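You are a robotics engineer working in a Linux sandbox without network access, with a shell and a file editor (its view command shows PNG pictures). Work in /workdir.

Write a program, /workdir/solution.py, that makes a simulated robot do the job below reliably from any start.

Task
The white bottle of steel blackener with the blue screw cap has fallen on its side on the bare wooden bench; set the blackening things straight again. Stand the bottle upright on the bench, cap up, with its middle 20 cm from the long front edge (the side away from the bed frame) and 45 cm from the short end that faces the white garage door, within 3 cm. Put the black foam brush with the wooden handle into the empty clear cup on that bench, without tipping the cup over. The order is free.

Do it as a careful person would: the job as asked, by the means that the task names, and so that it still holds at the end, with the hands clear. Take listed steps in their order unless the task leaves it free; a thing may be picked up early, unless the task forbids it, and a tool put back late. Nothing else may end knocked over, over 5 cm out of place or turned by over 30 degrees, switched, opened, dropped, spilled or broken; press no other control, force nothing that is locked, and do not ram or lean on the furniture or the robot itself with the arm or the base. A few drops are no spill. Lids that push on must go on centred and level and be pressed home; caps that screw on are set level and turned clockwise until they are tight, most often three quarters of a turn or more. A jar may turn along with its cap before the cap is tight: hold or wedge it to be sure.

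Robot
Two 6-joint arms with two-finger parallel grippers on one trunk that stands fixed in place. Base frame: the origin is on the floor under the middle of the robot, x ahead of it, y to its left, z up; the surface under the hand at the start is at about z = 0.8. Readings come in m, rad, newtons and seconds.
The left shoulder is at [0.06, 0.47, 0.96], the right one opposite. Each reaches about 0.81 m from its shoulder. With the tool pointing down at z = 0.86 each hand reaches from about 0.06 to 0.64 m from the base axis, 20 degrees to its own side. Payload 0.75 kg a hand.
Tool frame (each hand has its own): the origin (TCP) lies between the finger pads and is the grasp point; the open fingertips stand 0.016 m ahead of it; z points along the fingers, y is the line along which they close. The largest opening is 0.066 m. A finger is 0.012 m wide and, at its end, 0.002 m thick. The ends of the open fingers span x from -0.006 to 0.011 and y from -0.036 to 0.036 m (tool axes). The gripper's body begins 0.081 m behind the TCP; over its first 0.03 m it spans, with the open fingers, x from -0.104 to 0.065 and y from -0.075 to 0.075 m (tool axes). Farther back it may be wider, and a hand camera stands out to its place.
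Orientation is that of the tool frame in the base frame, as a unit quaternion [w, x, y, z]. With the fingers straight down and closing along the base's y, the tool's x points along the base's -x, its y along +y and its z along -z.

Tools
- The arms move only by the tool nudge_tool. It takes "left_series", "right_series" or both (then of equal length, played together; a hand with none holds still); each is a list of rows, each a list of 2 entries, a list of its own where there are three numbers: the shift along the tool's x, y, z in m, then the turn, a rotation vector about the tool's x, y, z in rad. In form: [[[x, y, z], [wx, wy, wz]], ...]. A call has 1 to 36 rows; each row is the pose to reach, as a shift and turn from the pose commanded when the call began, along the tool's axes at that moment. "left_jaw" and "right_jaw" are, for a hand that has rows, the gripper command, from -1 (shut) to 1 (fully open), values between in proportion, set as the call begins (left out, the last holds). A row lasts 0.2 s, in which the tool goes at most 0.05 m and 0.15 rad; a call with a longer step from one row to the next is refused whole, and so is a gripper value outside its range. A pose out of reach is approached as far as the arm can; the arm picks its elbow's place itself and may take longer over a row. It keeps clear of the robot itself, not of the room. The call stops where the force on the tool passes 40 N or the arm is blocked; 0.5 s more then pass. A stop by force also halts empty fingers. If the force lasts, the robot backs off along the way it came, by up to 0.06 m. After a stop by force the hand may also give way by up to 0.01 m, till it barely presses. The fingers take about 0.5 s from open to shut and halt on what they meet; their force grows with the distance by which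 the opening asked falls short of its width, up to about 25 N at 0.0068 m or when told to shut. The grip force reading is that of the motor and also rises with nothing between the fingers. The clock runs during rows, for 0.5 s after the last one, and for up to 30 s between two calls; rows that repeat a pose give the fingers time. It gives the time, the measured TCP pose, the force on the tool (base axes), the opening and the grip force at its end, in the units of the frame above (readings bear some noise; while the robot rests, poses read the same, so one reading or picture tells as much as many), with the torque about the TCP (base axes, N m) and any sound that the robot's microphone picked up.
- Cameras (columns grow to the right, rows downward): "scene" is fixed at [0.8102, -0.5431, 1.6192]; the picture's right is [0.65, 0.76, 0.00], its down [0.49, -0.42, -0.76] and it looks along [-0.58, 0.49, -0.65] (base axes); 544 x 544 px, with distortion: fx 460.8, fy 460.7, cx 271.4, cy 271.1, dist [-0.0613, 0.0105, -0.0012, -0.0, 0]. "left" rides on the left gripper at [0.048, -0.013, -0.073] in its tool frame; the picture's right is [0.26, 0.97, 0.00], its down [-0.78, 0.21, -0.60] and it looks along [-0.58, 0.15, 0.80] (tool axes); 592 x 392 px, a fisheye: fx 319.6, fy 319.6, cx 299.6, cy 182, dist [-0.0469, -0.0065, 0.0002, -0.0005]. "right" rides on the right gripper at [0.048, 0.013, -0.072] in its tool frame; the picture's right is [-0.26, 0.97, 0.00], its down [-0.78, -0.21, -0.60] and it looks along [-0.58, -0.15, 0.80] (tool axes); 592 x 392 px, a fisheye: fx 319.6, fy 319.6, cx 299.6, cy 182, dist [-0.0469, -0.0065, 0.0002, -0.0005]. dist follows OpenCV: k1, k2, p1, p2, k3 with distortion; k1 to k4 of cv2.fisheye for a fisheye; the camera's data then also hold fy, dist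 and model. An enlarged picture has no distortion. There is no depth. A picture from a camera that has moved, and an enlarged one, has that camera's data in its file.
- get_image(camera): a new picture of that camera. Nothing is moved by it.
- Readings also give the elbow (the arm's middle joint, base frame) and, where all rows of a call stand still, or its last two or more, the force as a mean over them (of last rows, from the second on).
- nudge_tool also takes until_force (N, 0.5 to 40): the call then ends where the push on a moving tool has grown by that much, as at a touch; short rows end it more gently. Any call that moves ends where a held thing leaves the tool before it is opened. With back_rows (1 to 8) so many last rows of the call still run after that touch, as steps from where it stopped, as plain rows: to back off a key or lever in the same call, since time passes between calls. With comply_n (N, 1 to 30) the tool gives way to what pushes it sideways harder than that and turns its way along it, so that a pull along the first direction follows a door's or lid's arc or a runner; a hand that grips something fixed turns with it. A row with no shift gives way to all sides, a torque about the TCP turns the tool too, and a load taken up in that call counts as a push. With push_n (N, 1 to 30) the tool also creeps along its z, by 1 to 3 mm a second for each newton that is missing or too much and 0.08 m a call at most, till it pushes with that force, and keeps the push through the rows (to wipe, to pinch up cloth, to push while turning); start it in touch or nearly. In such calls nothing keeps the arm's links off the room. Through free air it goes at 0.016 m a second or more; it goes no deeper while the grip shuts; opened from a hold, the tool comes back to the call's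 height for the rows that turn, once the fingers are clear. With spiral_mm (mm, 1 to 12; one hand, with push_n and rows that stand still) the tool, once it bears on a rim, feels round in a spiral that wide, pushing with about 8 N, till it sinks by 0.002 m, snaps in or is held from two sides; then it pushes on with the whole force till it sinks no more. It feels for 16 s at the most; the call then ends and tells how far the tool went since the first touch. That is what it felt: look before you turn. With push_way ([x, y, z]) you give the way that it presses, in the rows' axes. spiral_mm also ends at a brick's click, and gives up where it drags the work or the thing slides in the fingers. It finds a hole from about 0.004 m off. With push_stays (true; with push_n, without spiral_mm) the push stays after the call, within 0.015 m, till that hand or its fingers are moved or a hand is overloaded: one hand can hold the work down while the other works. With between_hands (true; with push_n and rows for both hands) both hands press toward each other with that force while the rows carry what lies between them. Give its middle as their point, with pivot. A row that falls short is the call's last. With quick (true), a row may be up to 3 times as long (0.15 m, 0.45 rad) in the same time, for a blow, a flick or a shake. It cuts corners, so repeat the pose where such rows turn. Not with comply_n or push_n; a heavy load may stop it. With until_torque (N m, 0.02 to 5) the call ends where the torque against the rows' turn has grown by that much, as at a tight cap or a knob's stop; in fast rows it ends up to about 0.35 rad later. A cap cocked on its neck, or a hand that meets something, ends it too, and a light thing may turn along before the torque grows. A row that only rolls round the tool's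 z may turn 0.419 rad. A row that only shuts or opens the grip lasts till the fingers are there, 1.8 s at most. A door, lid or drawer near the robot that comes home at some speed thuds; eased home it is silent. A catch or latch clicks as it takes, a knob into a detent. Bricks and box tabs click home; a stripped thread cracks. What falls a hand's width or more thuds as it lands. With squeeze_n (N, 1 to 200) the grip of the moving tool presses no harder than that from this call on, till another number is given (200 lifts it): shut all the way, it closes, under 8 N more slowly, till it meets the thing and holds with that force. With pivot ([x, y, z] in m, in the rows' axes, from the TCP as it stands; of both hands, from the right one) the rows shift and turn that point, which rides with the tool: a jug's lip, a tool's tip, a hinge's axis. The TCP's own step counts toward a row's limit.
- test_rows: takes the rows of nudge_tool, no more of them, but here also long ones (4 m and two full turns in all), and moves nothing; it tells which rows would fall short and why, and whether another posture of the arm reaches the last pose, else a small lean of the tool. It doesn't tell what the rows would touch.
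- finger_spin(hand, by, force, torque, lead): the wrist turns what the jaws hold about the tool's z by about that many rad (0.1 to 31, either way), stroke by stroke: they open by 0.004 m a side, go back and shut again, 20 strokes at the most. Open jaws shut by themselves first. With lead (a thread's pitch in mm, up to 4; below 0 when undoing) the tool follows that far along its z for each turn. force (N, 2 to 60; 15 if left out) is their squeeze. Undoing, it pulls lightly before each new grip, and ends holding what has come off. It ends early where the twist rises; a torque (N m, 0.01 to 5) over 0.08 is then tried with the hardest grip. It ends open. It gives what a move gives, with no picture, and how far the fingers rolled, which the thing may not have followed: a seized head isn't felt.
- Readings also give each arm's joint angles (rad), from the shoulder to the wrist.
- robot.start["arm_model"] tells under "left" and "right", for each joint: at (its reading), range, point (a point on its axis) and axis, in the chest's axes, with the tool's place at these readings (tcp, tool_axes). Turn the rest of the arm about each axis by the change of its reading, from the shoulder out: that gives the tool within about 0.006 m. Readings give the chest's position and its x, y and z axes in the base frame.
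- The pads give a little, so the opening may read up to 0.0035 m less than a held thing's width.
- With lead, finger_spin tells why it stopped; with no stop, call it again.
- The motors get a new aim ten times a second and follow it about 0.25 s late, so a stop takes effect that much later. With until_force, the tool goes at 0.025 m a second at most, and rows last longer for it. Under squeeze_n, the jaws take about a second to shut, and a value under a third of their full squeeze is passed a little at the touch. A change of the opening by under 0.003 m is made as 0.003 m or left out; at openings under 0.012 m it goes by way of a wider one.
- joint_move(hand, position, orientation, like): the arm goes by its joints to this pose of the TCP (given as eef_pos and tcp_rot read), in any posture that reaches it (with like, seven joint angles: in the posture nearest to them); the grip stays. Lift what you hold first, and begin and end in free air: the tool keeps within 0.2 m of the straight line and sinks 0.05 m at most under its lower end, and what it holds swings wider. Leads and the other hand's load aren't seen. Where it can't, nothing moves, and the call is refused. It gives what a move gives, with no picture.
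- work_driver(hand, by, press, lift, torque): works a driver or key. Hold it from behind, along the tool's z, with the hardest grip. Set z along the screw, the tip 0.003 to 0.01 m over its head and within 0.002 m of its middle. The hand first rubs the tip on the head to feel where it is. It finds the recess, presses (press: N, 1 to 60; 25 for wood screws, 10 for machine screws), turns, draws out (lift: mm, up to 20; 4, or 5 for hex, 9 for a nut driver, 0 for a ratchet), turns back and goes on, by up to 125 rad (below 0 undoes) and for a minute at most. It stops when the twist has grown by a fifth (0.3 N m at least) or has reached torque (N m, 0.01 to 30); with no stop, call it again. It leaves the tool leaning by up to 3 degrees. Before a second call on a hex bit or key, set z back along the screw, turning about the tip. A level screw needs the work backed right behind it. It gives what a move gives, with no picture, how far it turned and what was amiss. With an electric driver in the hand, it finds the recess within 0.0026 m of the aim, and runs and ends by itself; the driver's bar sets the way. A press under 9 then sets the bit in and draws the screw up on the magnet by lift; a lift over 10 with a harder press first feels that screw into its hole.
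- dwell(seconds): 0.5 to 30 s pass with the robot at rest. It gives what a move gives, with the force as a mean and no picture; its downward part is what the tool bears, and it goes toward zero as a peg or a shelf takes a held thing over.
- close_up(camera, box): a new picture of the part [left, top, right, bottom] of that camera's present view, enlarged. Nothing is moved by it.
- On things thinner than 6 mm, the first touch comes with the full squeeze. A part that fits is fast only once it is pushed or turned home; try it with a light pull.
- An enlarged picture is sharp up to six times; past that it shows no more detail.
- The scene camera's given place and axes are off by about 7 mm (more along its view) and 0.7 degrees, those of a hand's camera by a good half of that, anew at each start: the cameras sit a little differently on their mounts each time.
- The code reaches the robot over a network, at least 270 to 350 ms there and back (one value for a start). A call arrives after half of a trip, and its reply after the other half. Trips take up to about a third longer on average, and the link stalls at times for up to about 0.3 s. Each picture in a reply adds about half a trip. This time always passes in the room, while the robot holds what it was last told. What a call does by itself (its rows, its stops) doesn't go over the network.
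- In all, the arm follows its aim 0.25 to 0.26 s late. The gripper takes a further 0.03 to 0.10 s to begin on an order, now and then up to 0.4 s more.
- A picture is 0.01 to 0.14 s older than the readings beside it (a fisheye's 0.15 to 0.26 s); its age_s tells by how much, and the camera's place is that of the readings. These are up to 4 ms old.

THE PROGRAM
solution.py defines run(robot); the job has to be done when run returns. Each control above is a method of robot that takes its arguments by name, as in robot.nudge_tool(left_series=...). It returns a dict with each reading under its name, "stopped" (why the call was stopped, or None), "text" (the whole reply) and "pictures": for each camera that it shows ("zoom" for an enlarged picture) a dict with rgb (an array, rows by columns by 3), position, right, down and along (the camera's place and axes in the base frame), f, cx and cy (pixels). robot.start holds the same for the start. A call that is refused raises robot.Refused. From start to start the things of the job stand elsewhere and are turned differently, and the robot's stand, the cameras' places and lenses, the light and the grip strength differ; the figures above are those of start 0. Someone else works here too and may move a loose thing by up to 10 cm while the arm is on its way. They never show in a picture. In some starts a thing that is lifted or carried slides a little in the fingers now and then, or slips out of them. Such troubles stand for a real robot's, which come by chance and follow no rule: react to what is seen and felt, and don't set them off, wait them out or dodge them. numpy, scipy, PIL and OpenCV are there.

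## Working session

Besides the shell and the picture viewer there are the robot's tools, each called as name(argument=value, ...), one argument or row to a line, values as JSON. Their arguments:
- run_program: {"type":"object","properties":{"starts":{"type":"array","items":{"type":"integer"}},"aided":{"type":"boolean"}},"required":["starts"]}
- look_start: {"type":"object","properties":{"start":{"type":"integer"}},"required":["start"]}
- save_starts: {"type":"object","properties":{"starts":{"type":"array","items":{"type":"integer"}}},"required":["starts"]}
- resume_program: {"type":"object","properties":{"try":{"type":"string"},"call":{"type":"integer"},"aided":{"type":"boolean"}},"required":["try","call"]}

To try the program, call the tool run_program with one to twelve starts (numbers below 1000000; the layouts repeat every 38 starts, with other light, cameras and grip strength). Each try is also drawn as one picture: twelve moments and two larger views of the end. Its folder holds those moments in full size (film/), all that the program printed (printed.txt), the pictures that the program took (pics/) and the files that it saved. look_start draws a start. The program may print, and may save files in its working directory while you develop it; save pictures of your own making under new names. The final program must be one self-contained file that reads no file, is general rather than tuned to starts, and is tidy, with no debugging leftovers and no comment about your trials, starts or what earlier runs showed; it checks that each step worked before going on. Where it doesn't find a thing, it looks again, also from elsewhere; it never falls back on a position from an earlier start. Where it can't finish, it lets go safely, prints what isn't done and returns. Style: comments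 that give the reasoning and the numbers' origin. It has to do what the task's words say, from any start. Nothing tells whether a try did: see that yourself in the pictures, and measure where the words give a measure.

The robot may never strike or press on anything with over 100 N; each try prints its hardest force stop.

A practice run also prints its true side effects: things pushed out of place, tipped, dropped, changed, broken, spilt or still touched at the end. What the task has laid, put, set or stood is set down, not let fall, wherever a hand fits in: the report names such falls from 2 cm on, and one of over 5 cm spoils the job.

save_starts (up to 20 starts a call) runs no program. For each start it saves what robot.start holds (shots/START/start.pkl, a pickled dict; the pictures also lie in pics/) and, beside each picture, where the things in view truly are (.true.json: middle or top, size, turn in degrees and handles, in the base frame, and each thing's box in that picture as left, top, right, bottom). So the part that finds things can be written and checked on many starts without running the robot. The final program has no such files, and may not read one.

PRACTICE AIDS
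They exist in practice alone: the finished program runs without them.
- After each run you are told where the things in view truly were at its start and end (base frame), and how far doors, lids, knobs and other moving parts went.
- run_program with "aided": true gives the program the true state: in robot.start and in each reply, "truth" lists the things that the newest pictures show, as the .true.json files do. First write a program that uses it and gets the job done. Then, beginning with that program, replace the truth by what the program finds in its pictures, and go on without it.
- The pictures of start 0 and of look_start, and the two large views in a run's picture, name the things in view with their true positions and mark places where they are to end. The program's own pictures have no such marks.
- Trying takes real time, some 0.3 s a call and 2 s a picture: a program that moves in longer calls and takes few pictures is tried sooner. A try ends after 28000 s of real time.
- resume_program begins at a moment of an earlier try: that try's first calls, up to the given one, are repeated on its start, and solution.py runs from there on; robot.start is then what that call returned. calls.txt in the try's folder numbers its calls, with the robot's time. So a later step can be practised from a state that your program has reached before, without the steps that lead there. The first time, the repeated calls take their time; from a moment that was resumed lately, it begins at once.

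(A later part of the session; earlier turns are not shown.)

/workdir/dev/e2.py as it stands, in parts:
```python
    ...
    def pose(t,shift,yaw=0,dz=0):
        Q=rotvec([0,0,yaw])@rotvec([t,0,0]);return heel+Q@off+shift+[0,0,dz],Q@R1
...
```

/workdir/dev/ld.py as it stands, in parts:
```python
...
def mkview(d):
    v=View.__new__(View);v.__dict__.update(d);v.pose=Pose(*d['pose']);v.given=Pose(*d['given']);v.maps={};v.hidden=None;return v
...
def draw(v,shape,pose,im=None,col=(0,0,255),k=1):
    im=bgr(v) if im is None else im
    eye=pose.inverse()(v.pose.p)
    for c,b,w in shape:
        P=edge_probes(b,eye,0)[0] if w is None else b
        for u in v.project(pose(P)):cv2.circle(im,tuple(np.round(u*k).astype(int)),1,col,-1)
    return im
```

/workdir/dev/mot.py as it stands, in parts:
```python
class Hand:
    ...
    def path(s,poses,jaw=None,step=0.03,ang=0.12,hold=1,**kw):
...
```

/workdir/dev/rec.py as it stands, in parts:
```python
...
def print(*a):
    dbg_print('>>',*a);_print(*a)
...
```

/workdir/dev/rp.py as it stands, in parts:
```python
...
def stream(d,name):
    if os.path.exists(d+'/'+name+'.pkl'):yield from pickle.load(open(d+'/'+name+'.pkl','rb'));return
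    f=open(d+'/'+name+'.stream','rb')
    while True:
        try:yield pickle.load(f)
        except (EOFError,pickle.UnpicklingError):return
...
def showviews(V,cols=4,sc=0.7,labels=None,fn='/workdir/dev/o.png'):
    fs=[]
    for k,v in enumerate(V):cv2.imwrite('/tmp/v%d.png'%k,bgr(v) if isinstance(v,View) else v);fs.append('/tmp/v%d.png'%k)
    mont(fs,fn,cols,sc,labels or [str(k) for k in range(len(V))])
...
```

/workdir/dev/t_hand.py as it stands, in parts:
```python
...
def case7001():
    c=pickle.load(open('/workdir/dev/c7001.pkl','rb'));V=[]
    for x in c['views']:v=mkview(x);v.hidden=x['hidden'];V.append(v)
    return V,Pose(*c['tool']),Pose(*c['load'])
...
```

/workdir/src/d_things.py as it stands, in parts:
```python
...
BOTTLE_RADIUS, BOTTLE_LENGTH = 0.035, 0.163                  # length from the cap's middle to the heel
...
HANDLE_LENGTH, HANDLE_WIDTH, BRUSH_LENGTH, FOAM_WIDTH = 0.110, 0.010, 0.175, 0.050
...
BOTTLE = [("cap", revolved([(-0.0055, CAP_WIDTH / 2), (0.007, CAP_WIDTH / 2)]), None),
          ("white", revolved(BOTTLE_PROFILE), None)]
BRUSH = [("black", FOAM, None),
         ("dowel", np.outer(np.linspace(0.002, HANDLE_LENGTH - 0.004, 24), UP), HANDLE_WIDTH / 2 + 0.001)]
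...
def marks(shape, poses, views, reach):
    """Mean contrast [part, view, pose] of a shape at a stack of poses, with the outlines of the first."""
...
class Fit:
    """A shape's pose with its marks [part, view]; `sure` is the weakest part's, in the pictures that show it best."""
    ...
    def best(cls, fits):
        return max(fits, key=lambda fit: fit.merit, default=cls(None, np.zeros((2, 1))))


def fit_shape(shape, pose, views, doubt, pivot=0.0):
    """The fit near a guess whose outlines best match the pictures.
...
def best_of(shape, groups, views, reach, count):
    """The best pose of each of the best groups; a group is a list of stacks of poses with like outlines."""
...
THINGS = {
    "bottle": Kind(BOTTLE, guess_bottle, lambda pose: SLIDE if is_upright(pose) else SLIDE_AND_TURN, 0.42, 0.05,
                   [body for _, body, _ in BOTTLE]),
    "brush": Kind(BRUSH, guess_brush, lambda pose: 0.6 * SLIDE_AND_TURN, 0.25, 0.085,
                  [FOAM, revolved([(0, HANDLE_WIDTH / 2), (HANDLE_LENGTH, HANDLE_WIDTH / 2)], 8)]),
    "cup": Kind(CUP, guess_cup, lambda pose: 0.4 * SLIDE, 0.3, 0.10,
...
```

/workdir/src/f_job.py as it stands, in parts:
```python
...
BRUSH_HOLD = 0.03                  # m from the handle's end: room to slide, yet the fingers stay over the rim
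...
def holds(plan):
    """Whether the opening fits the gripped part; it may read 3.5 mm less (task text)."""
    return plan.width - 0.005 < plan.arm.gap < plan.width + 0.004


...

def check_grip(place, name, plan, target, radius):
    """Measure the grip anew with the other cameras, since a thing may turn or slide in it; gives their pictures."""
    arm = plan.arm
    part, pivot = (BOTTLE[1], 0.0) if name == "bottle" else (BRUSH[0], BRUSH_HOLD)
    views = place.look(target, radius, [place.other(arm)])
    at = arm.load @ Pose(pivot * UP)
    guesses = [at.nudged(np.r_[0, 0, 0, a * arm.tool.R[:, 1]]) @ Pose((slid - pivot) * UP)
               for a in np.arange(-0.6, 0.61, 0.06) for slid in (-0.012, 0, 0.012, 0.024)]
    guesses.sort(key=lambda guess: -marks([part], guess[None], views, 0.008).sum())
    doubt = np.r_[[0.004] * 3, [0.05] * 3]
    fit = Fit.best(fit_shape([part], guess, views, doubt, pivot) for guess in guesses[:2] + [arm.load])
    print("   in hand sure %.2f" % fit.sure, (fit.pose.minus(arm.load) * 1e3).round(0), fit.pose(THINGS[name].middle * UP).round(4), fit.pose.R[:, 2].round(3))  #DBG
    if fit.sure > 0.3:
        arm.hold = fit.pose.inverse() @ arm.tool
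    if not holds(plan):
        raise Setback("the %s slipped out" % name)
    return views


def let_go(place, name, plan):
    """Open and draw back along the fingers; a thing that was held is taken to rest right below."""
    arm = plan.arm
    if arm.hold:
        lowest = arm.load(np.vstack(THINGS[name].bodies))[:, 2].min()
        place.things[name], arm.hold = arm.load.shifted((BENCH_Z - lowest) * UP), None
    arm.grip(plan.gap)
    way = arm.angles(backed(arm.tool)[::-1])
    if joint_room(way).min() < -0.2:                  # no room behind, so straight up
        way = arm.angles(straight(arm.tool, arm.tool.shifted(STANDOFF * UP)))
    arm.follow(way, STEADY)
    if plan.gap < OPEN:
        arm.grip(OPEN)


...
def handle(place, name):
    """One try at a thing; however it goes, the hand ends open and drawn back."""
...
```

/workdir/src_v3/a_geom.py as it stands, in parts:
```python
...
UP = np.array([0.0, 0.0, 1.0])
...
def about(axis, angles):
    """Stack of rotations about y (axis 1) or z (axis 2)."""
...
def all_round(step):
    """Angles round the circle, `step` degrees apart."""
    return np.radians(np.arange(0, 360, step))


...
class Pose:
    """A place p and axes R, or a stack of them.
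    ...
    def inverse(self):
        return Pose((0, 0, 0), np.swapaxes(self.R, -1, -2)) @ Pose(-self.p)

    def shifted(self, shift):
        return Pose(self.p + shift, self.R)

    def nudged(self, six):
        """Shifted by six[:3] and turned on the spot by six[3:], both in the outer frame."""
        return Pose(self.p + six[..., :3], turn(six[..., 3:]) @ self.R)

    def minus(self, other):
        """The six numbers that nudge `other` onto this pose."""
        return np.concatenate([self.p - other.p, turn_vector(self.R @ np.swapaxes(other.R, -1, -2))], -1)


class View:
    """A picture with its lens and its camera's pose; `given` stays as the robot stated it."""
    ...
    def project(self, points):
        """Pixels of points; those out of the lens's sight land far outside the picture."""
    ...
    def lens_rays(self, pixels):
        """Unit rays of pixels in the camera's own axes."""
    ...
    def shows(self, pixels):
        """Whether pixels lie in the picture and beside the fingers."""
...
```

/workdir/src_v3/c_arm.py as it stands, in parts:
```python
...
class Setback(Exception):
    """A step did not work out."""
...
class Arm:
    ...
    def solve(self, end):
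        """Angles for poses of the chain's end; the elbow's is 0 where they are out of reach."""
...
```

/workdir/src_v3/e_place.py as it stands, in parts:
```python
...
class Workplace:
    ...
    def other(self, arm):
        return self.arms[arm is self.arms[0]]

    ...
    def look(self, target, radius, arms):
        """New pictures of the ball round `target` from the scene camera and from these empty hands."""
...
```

View /workdir/dev/o.png

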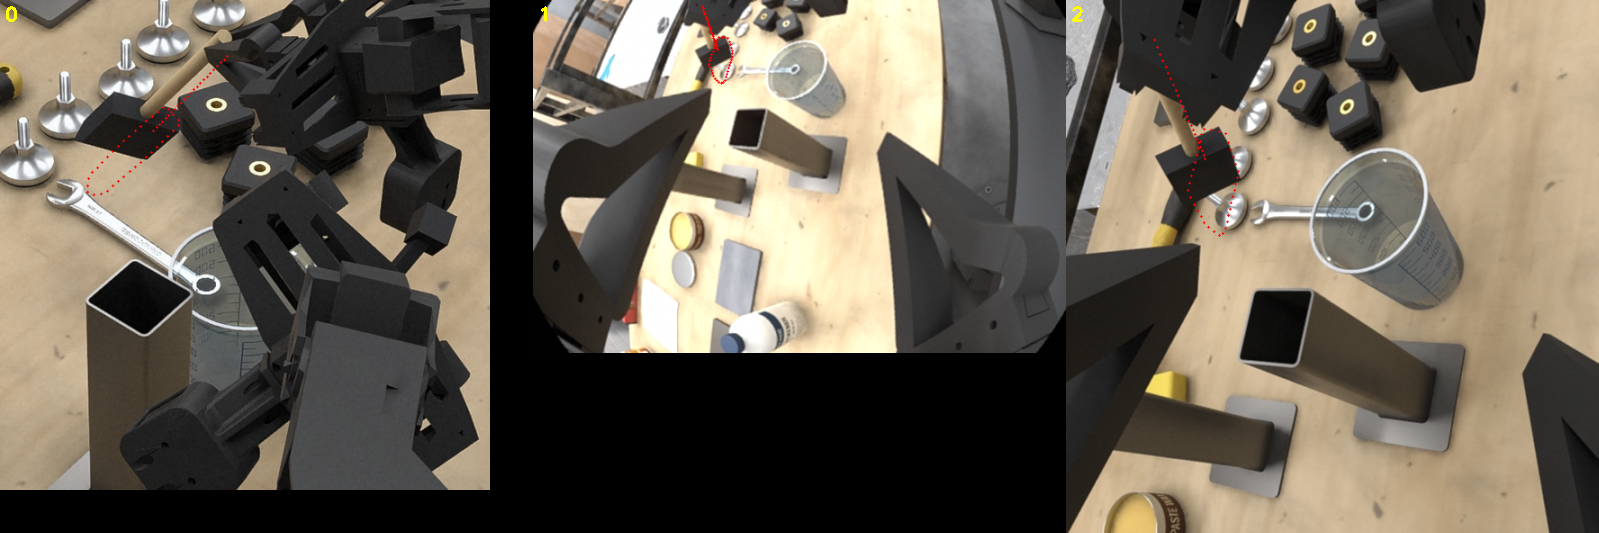

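```bash
cd /workdir && cat > dev/t_hand2.py <<'EOF'
__name__='x';exec(open('/workdir/dev/t_hand.py').read())
V,tool,load=case7001()
def tri(obs):
    A=np.zeros((3,3));b=np.zeros(3)
    for v,px in obs:
        d=v.pose.R@v.lens_rays(np.array(px,float));M=np.eye(3)-np.outer(d,d);A+=M;b+=M@v.pose.p
    p=np.linalg.solve(A,b);return p,[np.round(v.project(p)-px,1) for v,px in obs]
print('cams',[v.pose.p for v in V],'tool',tool.p,tool.R[:,2])
a,e=tri([(V[0],np.array((146,108))/.9),(V[2],np.array((1193-1066,153))/.9)]);print('neck',a,e,tool.inverse()(a))
c,e=tri([(V[0],np.array((112,150))/.9),(V[2],np.array((1208-1066,188))/.9)]);print('tip',c,e,tool.inverse()(c))
print('predicted neck',load(0.11*UP),tool.inverse()(load(0.11*UP)))
s,out=pickle.load(open('/workdir/runs/029_start7001/state.pkl','rb'))
print([t for t in out[0]['truth'] if t['name']=='foam brush'])
ims=[bgr(View(pic(o))) for o in out]+[cv2.imread('/workdir/runs/027_start7001/pics/153_left.png')]
showviews(ims,4,0.75)
EOF
python dev/t_hand2.py
```

```text
cams [array([0.019, 0.515, 1.805]), array([ 0.281, -0.016,  1.249]), array([ 0.281, -0.016,  1.249])] tool [ 0.534 -0.214  1.103] [ 0.891 -0.003 -0.454]
neck [ 0.606 -0.214  1.018] [array([-1.9,  4.8]), array([-2.2, -5. ])] [-0.044  0.     0.103]
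tip [ 0.63  -0.209  0.976] [array([ 0.5, -1.8]), array([0.8, 1.5])] [-0.07  -0.005  0.143]
predicted neck [ 0.527 -0.215  1.024] [-0.074  0.001  0.03 ]
[{'name': 'foam brush', 'centre': [0.594, -0.214, 1.042], 'size': [0.175, 0.05, 0.016], 'yaw': -2.0, 'tilt': 112, 'foot_top_z': [0.956, 1.127]}]
```

View /workdir/dev/o.png

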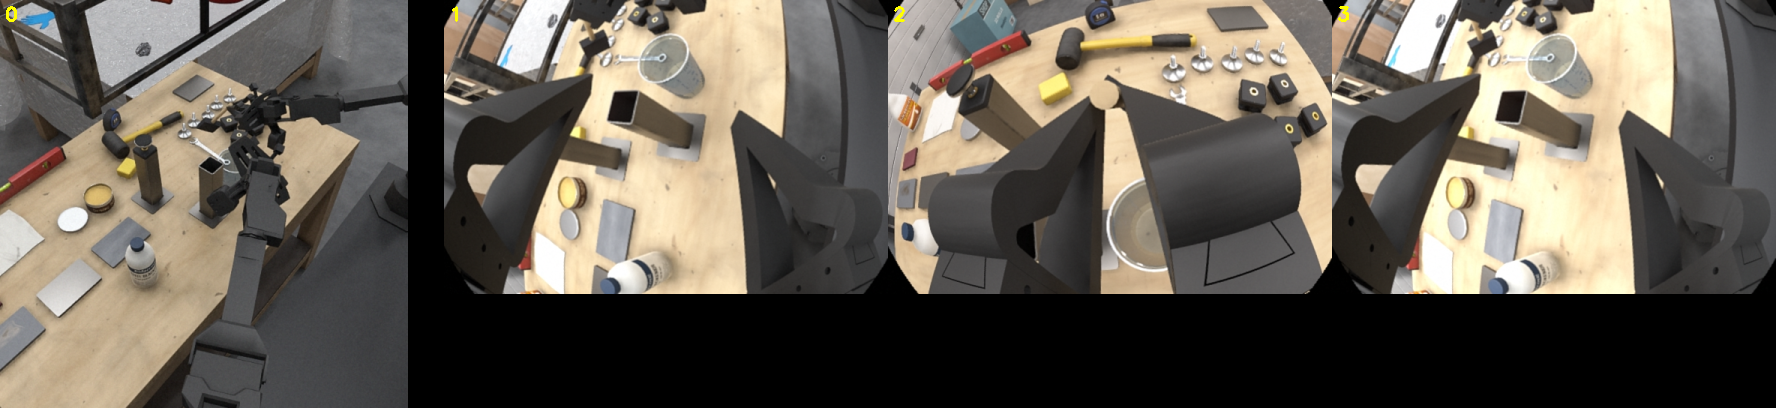

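```bash
cd /workdir && cp -r src src_v4 && cat > dev/mk_hand.py <<'EOF'
exec(open('/workdir/dev/rp.py').read())
cases=[]
for f in sorted(glob.glob('/workdir/runs/*/views.stream')):
    d=os.path.dirname(f)
    for n,th,vs in stream(d,'views'):
        if 'load' not in th:continue
        name='brush' if th['brush'] is None and th['bottle'] is not None else 'bottle' if th['bottle'] is None and th['brush'] is not None else None
        if not name:continue
        load=Pose(*th['load']);side=min(('left','right'),key=lambda s:np.linalg.norm(th[s][0]-load.p))
        cases.append(dict(d=d,n=n,name=name,load=th['load'],tool=th[side],views=vs))
pickle.dump(cases,open('/workdir/dev/hand_cases.pkl','wb'))
print(sum(c['name']=='brush' for c in cases),sum(c['name']=='bottle' for c in cases))
EOF
python dev/mk_hand.py; nproc
python - <<'EOF'
import re
f='/workdir/src/f_job.py';s=open(f).read()
a=s.index('def check_grip');b=s.index('def let_go')
new='''def fit_held(name, arm, views):
    """The fit of a held thing, which may have swung about the line of closing, rolled or slid in the fingers."""
    # The fingers hide much of the cap and the handle. Only the brush can swing far, and only its roll shows.
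    shape, most, rolls = (BOTTLE[1:], 0.6, [0]) if name == "bottle" else (BRUSH[:1], 1.2, all_round(30)[:6])
    pivot = arm.hold.p[2]
    slides = np.outer(np.array([0, -0.012, 0.012, 0.024]) - pivot, UP)
    swings = (arm.load @ Pose(pivot * UP)).nudged(np.outer(np.arange(-most, most + 0.01, 0.06),
                                                           np.r_[0, 0, 0, arm.tool.R[:, 1]]))
    groups = [[swung @ Pose(slides, about(2, roll)) for roll in rolls] for swung in swings]
    doubt = np.array([0.004, 0.004, 0.004, 0.05, 0.05, 0.15])
    fits = [fit_shape(shape, guess, views, doubt, pivot) for guess in [arm.load] + best_of(shape, groups, views, 0.008, 4)]
    return max(fits, key=lambda fit: fit.marks.sum())


def check_grip(place, name, plan, target, radius):
    """Measure the grip anew with the other cameras; gives their pictures, and whether the thing showed in them."""
    arm = plan.arm
    views = place.look(target, radius, [place.other(arm)])
    fit = fit_held(name, arm, views)
    print("   in hand sure %.2f" % fit.sure, (fit.pose.minus(arm.load) * 1e3).round(0), fit.pose(THINGS[name].middle * UP).round(4), fit.pose.R[:, 2].round(3))  #DBG
    if fit.sure > 0.3:
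        arm.hold = fit.pose.inverse() @ arm.tool
    if not holds(plan):
        raise Setback("the %s slipped out" % name)
    return views


'''
open(f,'w').write(s[:a]+new+s[b:])
EOF
cat > dev/t_hand3.py <<'EOF'
exec(open('/workdir/dev/rp.py').read())
import multiprocessing as mp
cv2.setNumThreads(1)
C=pickle.load(open('/workdir/dev/hand_cases.pkl','rb'))
def views_of(c):
    V=[]
    for x in c['views']:v=mkview(x);v.hidden=x['hidden'];V.append(v)
    return V
class A:
    def __init__(s,tool,load):s.tool=tool;s.load=load;s.hold=load.inverse()@tool
def old(name,arm,views):
    part, pivot = (BOTTLE[1], 0.0) if name == "bottle" else (BRUSH[0], BRUSH_HOLD)
    at = arm.load @ Pose(pivot * UP)
    guesses = [at.nudged(np.r_[0, 0, 0, a * arm.tool.R[:, 1]]) @ Pose((slid - pivot) * UP) for a in np.arange(-0.6, 0.61, 0.06) for slid in (-0.012, 0, 0.012, 0.024)]
    guesses.sort(key=lambda guess: -marks([part], guess[None], views, 0.008).sum())
    doubt = np.r_[[0.004] * 3, [0.05] * 3]
    return Fit.best(fit_shape([part], guess, views, doubt, pivot) for guess in guesses[:2] + [arm.load])
def job(k):
    c=C[k];V=views_of(c);name=c['name'];tool=Pose(*c['tool']);load=Pose(*c['load']);rng=np.random.default_rng(k)
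    tip=(BRUSH_LENGTH if name=='brush' else BOTTLE_LENGTH)*UP
    o=old(name,A(tool,load),V);t=time.process_time();f=fit_held(name,A(tool,load),V);t=time.process_time()-t
    out='%s %s %d old %.2f moved %3.0f new %.2f %s diff %3.0f mm t %.1f'%(name,c['d'][14:],c['n'],o.sure,1e3*np.linalg.norm(o.pose(tip)-load(tip)),f.sure,f.marks[0].round(2),1e3*np.linalg.norm(f.pose(tip)-o.pose(tip)),t)
    R=[]
    if name=='brush':
        for _ in range(4):
            sw,ro,sl=rng.uniform(-1,1),rng.uniform(-1.5,1.5),rng.uniform(-0.005,0.022)
            piv=(o.pose.inverse()@tool).p[2]
            assumed=(o.pose@Pose(piv*UP)).nudged(np.r_[0,0,0,-sw*tool.R[:,1]])@Pose((-piv-sl)*UP,about(2,-ro))
            g=fit_held(name,A(tool,assumed),V);R.append((g.sure,1e3*np.linalg.norm(g.pose(tip)-o.pose(tip))))
        out+='  | '+' '.join('%.2f/%.0f'%r for r in R)
    return out
if __name__=='__main__':
    c=pickle.load(open('/workdir/dev/c7001.pkl','rb'));f=fit_held('brush',A(Pose(*c['tool']),Pose(*c['load'])),views_of(c))
    print('7001',f.sure,f.marks,f.pose(0.0875*UP),f.pose.R[:,2]);showviews([draw(v,BRUSH,f.pose) for v in views_of(c)],3,0.9)
    with mp.Pool() as p:
        for r in p.imap(job,[k for k,c in enumerate(C) if c['name']==sys.argv[1]]):print(r,flush=True)
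EOF
OMP_NUM_THREADS=1 OPENBLAS_NUM_THREADS=1 timeout 560 python dev/t_hand3.py brush
```

```text
44 68
2
7001 0.7964462041854858 [[0.765 0.344 0.817]] [ 0.592 -0.213  1.035] [ 0.595 -0.054 -0.802]
brush 015_start13 164 old 0.45 moved  23 new 0.45 [0.45 0.02 0.46] diff   4 mm t 0.3  | 0.43/2 0.43/3 0.46/3 0.43/1
brush 015_start13 168 old 0.51 moved   2 new 0.52 [0.54 0.03 0.49] diff   0 mm t 0.3  | 0.52/1 0.52/1 0.51/1 0.52/2
brush 015_start16 193 old 0.82 moved  13 new 0.83 [0.73 0.77 0.88] diff   1 mm t 0.3  | 0.82/1 0.82/1 0.81/2 0.82/0
brush 015_start16 198 old 0.85 moved   2 new 0.84 [0.76 0.82 0.86] diff   1 mm t 0.3  | 0.82/1 0.85/0 0.82/1 0.83/0
brush 015_start17 147 old 0.72 moved   2 new 0.72 [0.55 0.72 0.73] diff   1 mm t 0.3  | 0.73/1 0.72/2 0.71/1 0.72/2
brush 015_start7 135 old 0.65 moved  20 new 0.66 [0.   0.66 0.65] diff   1 mm t 0.3  | 0.66/2 0.66/3 0.65/1 0.66/3
brush 015_start7 141 old 0.56 moved   4 new 0.62 [0.21 0.65 0.59] diff   2 mm t 0.3  | 0.61/3 0.62/3 0.60/3 0.60/2
brush 015_start9 142 old 0.78 moved   6 new 0.79 [0.91 0.62 0.57] diff   0 mm t 0.3  | 0.79/0 0.79/0 0.78/1 0.79/1
brush 016_start18 132 old 0.61 moved   2 new 0.65 [0.26 0.63 0.67] diff  13 mm t 0.3  | 0.57/6 0.57/5 0.64/11 0.56/5
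brush 016_start19 93 old 0.73 moved   3 new 0.73 [0.85 0.18 0.55] diff   1 mm t 0.3  | 0.70/1 0.73/0 0.70/1 0.73/1
brush 016_start20 154 old 0.64 moved   3 new 0.65 [0.86 0.22 0.34] diff   1 mm t 0.3  | 0.63/3 0.64/2 0.65/2 0.63/3
brush 016_start21 97 old 0.68 moved  10 new 0.68 [0.72 0.62 0.55] diff   1 mm t 0.3  | 0.68/1 0.69/1 0.69/1 0.68/0
brush 016_start22 106 old 0.84 moved  17 new 0.85 [0.88 0.8  0.77] diff   1 mm t 0.3  | 0.83/1 0.85/1 0.85/1 0.84/0
brush 016_start22 110 old 0.81 moved   4 new 0.81 [0.86 0.71 0.74] diff   1 mm t 0.3  | 0.81/0 0.82/1 0.81/2 0.81/1
brush 016_start24 93 old 0.79 moved   2 new 0.80 [0.92 0.63 0.63] diff   0 mm t 0.3  | 0.80/0 0.80/0 0.81/0 0.82/0
brush 017_start23 97 old 0.85 moved   6 new 0.85 [0.82 0.78 0.87] diff   0 mm t 0.3  | 0.87/0 0.85/0 0.87/0 0.85/0
brush 017_start25 97 old 0.67 moved   4 new 0.68 [0.68 0.53 0.67] diff   0 mm t 0.3  | 0.65/0 0.69/1 0.67/0 0.68/0
brush 017_start26 153 old 0.75 moved   2 new 0.75 [0.81 0.64 0.66] diff   1 mm t 0.3  | 0.74/1 0.76/2 0.75/1 0.78/2
brush 017_start28 132 old 0.74 moved  13 new 0.74 [0.87 0.52 0.55] diff   0 mm t 0.3  | 0.74/1 0.75/2 0.73/2 0.74/1
brush 017_start28 137 old 0.79 moved   5 new 0.78 [0.9  0.56 0.59] diff   2 mm t 0.3  | 0.78/0 0.78/3 0.77/3 0.78/3
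brush 017_start29 128 old 0.53 moved   5 new 0.54 [0.62 0.4  0.42] diff   1 mm t 0.3  | 0.54/1 0.53/1 0.50/10 0.54/1
brush 018_start14 118 old 0.78 moved   3 new 0.79 [0.53 0.62 0.9 ] diff   0 mm t 0.3  | 0.81/3 0.78/1 0.79/1 0.79/0
brush 018_start15 126 old 0.82 moved  17 new 0.80 [0.87 0.6  0.69] diff   1 mm t 0.3  | 0.79/1 0.82/1 0.78/1 0.80/1
brush 018_start27 133 old 0.76 moved   6 new 0.75 [0.88 0.36 0.55] diff   5 mm t 0.3  | 0.76/5 0.74/6 0.75/3 0.75/2
brush 018_start30 100 old 0.79 moved   4 new 0.79 [0.86 0.63 0.68] diff   1 mm t 0.3  | 0.79/1 0.79/0 0.77/1 0.77/0
brush 018_start31 102 old 0.70 moved   4 new 0.71 [0.7  0.59 0.71] diff   0 mm t 0.3  | 0.70/2 0.70/0 0.70/1 0.71/1
brush 018_start32 122 old 0.76 moved   6 new 0.76 [0.57 0.78 0.72] diff   2 mm t 0.3  | 0.75/1 0.75/1 0.77/1 0.76/1
brush 019_start0 195 old 0.78 moved  12 new 0.78 [0.89 0.61 0.58] diff   1 mm t 0.3  | 0.78/1 0.78/1 0.77/1 0.78/1
brush 019_start33 100 old 0.78 moved  14 new 0.77 [0.75 0.61 0.79] diff   1 mm t 0.3  | 0.77/1 0.78/0 0.77/0 0.76/0
brush 019_start34 130 old 0.52 moved   3 new 0.52 [0.5  0.54 0.5 ] diff   2 mm t 0.3  | 0.52/1 0.50/16 0.53/1 0.50/0
brush 019_start35 97 old 0.81 moved   2 new 0.82 [0.88 0.66 0.72] diff   0 mm t 0.3  | 0.81/1 0.81/0 0.81/1 0.82/1
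brush 019_start36 136 old 0.72 moved   3 new 0.75 [0.78 0.65 0.71] diff   1 mm t 0.3  | 0.75/1 0.74/1 0.75/1 0.74/1
brush 019_start37 101 old 0.77 moved  10 new 0.77 [0.85 0.47 0.67] diff   0 mm t 0.3  | 0.78/0 0.76/1 0.76/0 0.76/0
brush 023_start1033 161 old 0.75 moved  21 new 0.76 [0.81 0.23 0.67] diff   0 mm t 0.3  | 0.71/1 0.66/3 0.68/4 0.70/11
brush 023_start1033 166 old 0.70 moved   7 new 0.71 [0.78 0.2  0.61] diff   2 mm t 0.3  | 0.60/4 0.72/1 0.71/1 0.72/3
brush 023_start3125 124 old 0.85 moved   9 new 0.84 [0.86 0.53 0.81] diff   1 mm t 0.3  | 0.87/1 0.85/0 0.85/0 0.85/1
brush 024_start4 180 old 0.75 moved   3 new 0.74 [0.86 0.54 0.55] diff   1 mm t 0.3  | 0.74/1 0.73/0 0.74/1 0.74/2
brush 025_start11 186 old 0.51 moved   1 new 0.53 [0.57 0.18 0.49] diff   2 mm t 0.3  | 0.50/1 0.50/1 0.56/3 0.55/3
brush 025_start18 240 old 0.72 moved   7 new 0.72 [0.86 0.33 0.5 ] diff   1 mm t 0.3  | 0.72/1 0.72/0 0.72/1 0.72/0
brush 025_start4 186 old 0.62 moved   3 new 0.62 [0.71 0.49 0.41] diff   1 mm t 0.3  | 0.62/1 0.62/1 0.61/1 0.63/1
brush 026_start11 196 old 0.48 moved   7 new 0.49 [0.27 0.41 0.54] diff   0 mm t 0.3  | 0.46/1 0.50/1 0.47/1 0.47/2
brush 026_start12 203 old 0.72 moved   4 new 0.73 [0.94 0.42 0.4 ] diff   0 mm t 0.3  | 0.72/1 0.74/1 0.71/1 0.68/3
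brush 026_start36 200 old 0.81 moved   7 new 0.81 [0.86 0.75 0.71] diff   1 mm t 0.3  | 0.80/2 0.81/3 0.80/3 0.83/0
brush 026_start4 170 old 0.62 moved   2 new 0.59 [0.72 0.38 0.41] diff   1 mm t 0.3  | 0.65/3 0.63/1 0.59/1 0.58/1
```

View /workdir/dev/o.png

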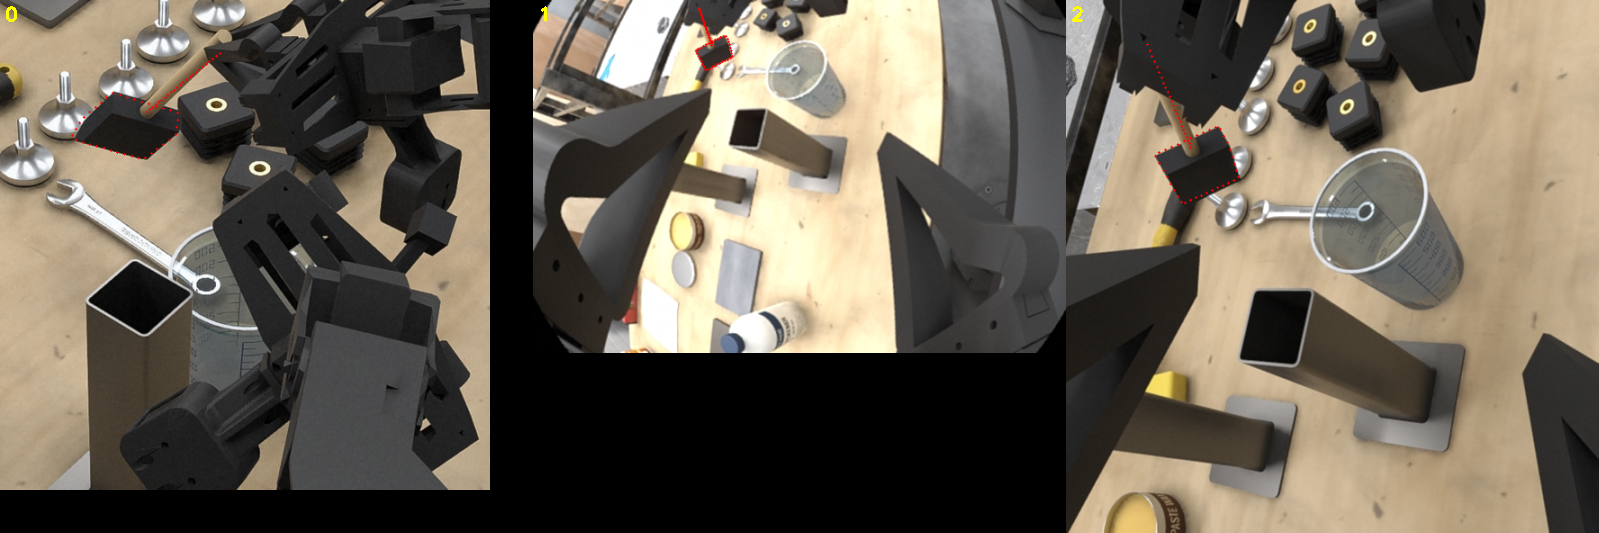

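```bash
cd /workdir && export OMP_NUM_THREADS=1 OPENBLAS_NUM_THREADS=1 && timeout 280 python dev/t_hand3.py bottle | cut -c1-110 | awk '{ if ($5<0.5 || $(NF-3)>3) print }'; cat > dev/t_hand4.py <<'EOF'
__name__='x';exec(open('/workdir/dev/t_hand3.py').read())
R=[]
for k,c in enumerate(C):
    if c['name']!='brush':continue
    V=views_of(c);tool=Pose(*c['tool']);load=Pose(*c['load'])
    for s in(-1,1):
        d=s*0.09*tool.R[:,1];f=fit_held('brush',A(tool.shifted(d),load.shifted(d)),V);R.append(f.sure)
print(np.sort(R).round(2))
EOF
timeout 280 python dev/t_hand4.py
```

```text
7001 0.7964462041854858 [[0.765 0.344 0.817]] [ 0.592 -0.213  1.035] [ 0.595 -0.054 -0.802]
bottle 015_start16 49 old 0.29 moved   5 new 0.29 [0.23 0.25 0.32] diff  15 mm t 0.1
bottle 015_start17 49 old 0.34 moved   6 new 0.35 [0.44 0.16 0.21] diff  12 mm t 0.1
bottle 015_start17 53 old 0.37 moved  13 new 0.39 [0.49 0.15 0.24] diff  12 mm t 0.1
bottle 015_start17 58 old 0.32 moved  11 new 0.33 [0.37 0.14 0.27] diff   2 mm t 0.1
bottle 015_start17 63 old 0.37 moved  12 new 0.37 [0.43 0.15 0.28] diff   0 mm t 0.1
bottle 015_start18 48 old 0.55 moved   5 new 0.54 [0.61 0.44 0.45] diff   4 mm t 0.1
bottle 015_start7 49 old 0.39 moved  33 new 0.39 [0.4  0.27 0.38] diff   1 mm t 0.1
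bottle 015_start7 54 old 0.42 moved   9 new 0.42 [0.5  0.22 0.29] diff   5 mm t 0.1
bottle 015_start7 58 old 0.40 moved   6 new 0.44 [0.53 0.24 0.31] diff   7 mm t 0.1
bottle 015_start9 82 old 0.48 moved   7 new 0.48 [0.58 0.27 0.33] diff   1 mm t 0.1
bottle 016_start22 50 old 0.62 moved  44 new 0.65 [0.83 0.18 0.38] diff   4 mm t 0.1
bottle 016_start22 55 old 0.66 moved   6 new 0.66 [0.85 0.27 0.37] diff   4 mm t 0.1
bottle 017_start23 49 old 0.48 moved  22 new 0.49 [ 0.57 -0.01  0.36] diff   0 mm t 0.1
bottle 017_start25 50 old 0.41 moved  26 new 0.44 [0.46 0.28 0.4 ] diff   3 mm t 0.1
bottle 017_start28 83 old 0.56 moved  33 new 0.56 [0.65 0.41 0.44] diff   4 mm t 0.1
bottle 017_start29 48 old 0.50 moved   8 new 0.52 [0.55 0.38 0.48] diff   4 mm t 0.1
bottle 018_start15 80 old 0.41 moved  10 new 0.39 [0.4  0.24 0.39] diff   2 mm t 0.1
bottle 018_start15 84 old 0.43 moved   2 new 0.43 [0.44 0.21 0.41] diff   2 mm t 0.1
bottle 018_start27 50 old 0.52 moved  14 new 0.54 [0.62 0.36 0.43] diff   6 mm t 0.1
bottle 018_start30 51 old 0.44 moved  33 new 0.44 [0.52 0.25 0.34] diff   4 mm t 0.1
bottle 018_start31 51 old 0.50 moved  13 new 0.53 [0.69 0.24 0.29] diff   8 mm t 0.2
bottle 018_start32 49 old 0.54 moved  34 new 0.53 [0.6  0.39 0.42] diff  10 mm t 0.1
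bottle 019_start33 49 old 0.30 moved  21 new 0.29 [0.3  0.07 0.28] diff   0 mm t 0.1
bottle 019_start33 54 old 0.31 moved  19 new 0.31 [0.29 0.07 0.32] diff   2 mm t 0.1
bottle 019_start33 58 old 0.39 moved   3 new 0.40 [0.45 0.09 0.33] diff   3 mm t 0.1
bottle 019_start34 53 old 0.49 moved   3 new 0.51 [0.65 0.24 0.29] diff   2 mm t 0.1
bottle 019_start37 60 old 0.49 moved   3 new 0.56 [0.72 0.2  0.34] diff   2 mm t 0.1
bottle 023_start3125 50 old 0.46 moved  11 new 0.46 [0.5  0.32 0.38] diff   4 mm t 0.1
[0.15 0.15 0.16 0.17 0.17 0.17 0.18 0.2  0.2  0.21 0.21 0.22 0.22 0.22 0.23 0.23 0.23 0.23 0.23 0.24 0.24 0.24 0.24 0.24 0.24 0.25 0.25 0.25 0.26 0.26 0.26
 0.26 0.26 0.27 0.27 0.27 0.28 0.28 0.28 0.28 0.28 0.29 0.29 0.29 0.29 0.29 0.29 0.29 0.3  0.3  0.3  0.3  0.3  0.3  0.31 0.32 0.32 0.32 0.32 0.32 0.33 0.33
 0.34 0.34 0.35 0.35 0.37 0.37 0.37 0.38 0.38 0.4  0.41 0.42 0.43 0.44 0.44 0.45 0.45 0.46 0.46 0.46 0.47 0.47 0.47 0.49 0.49 0.51]
```

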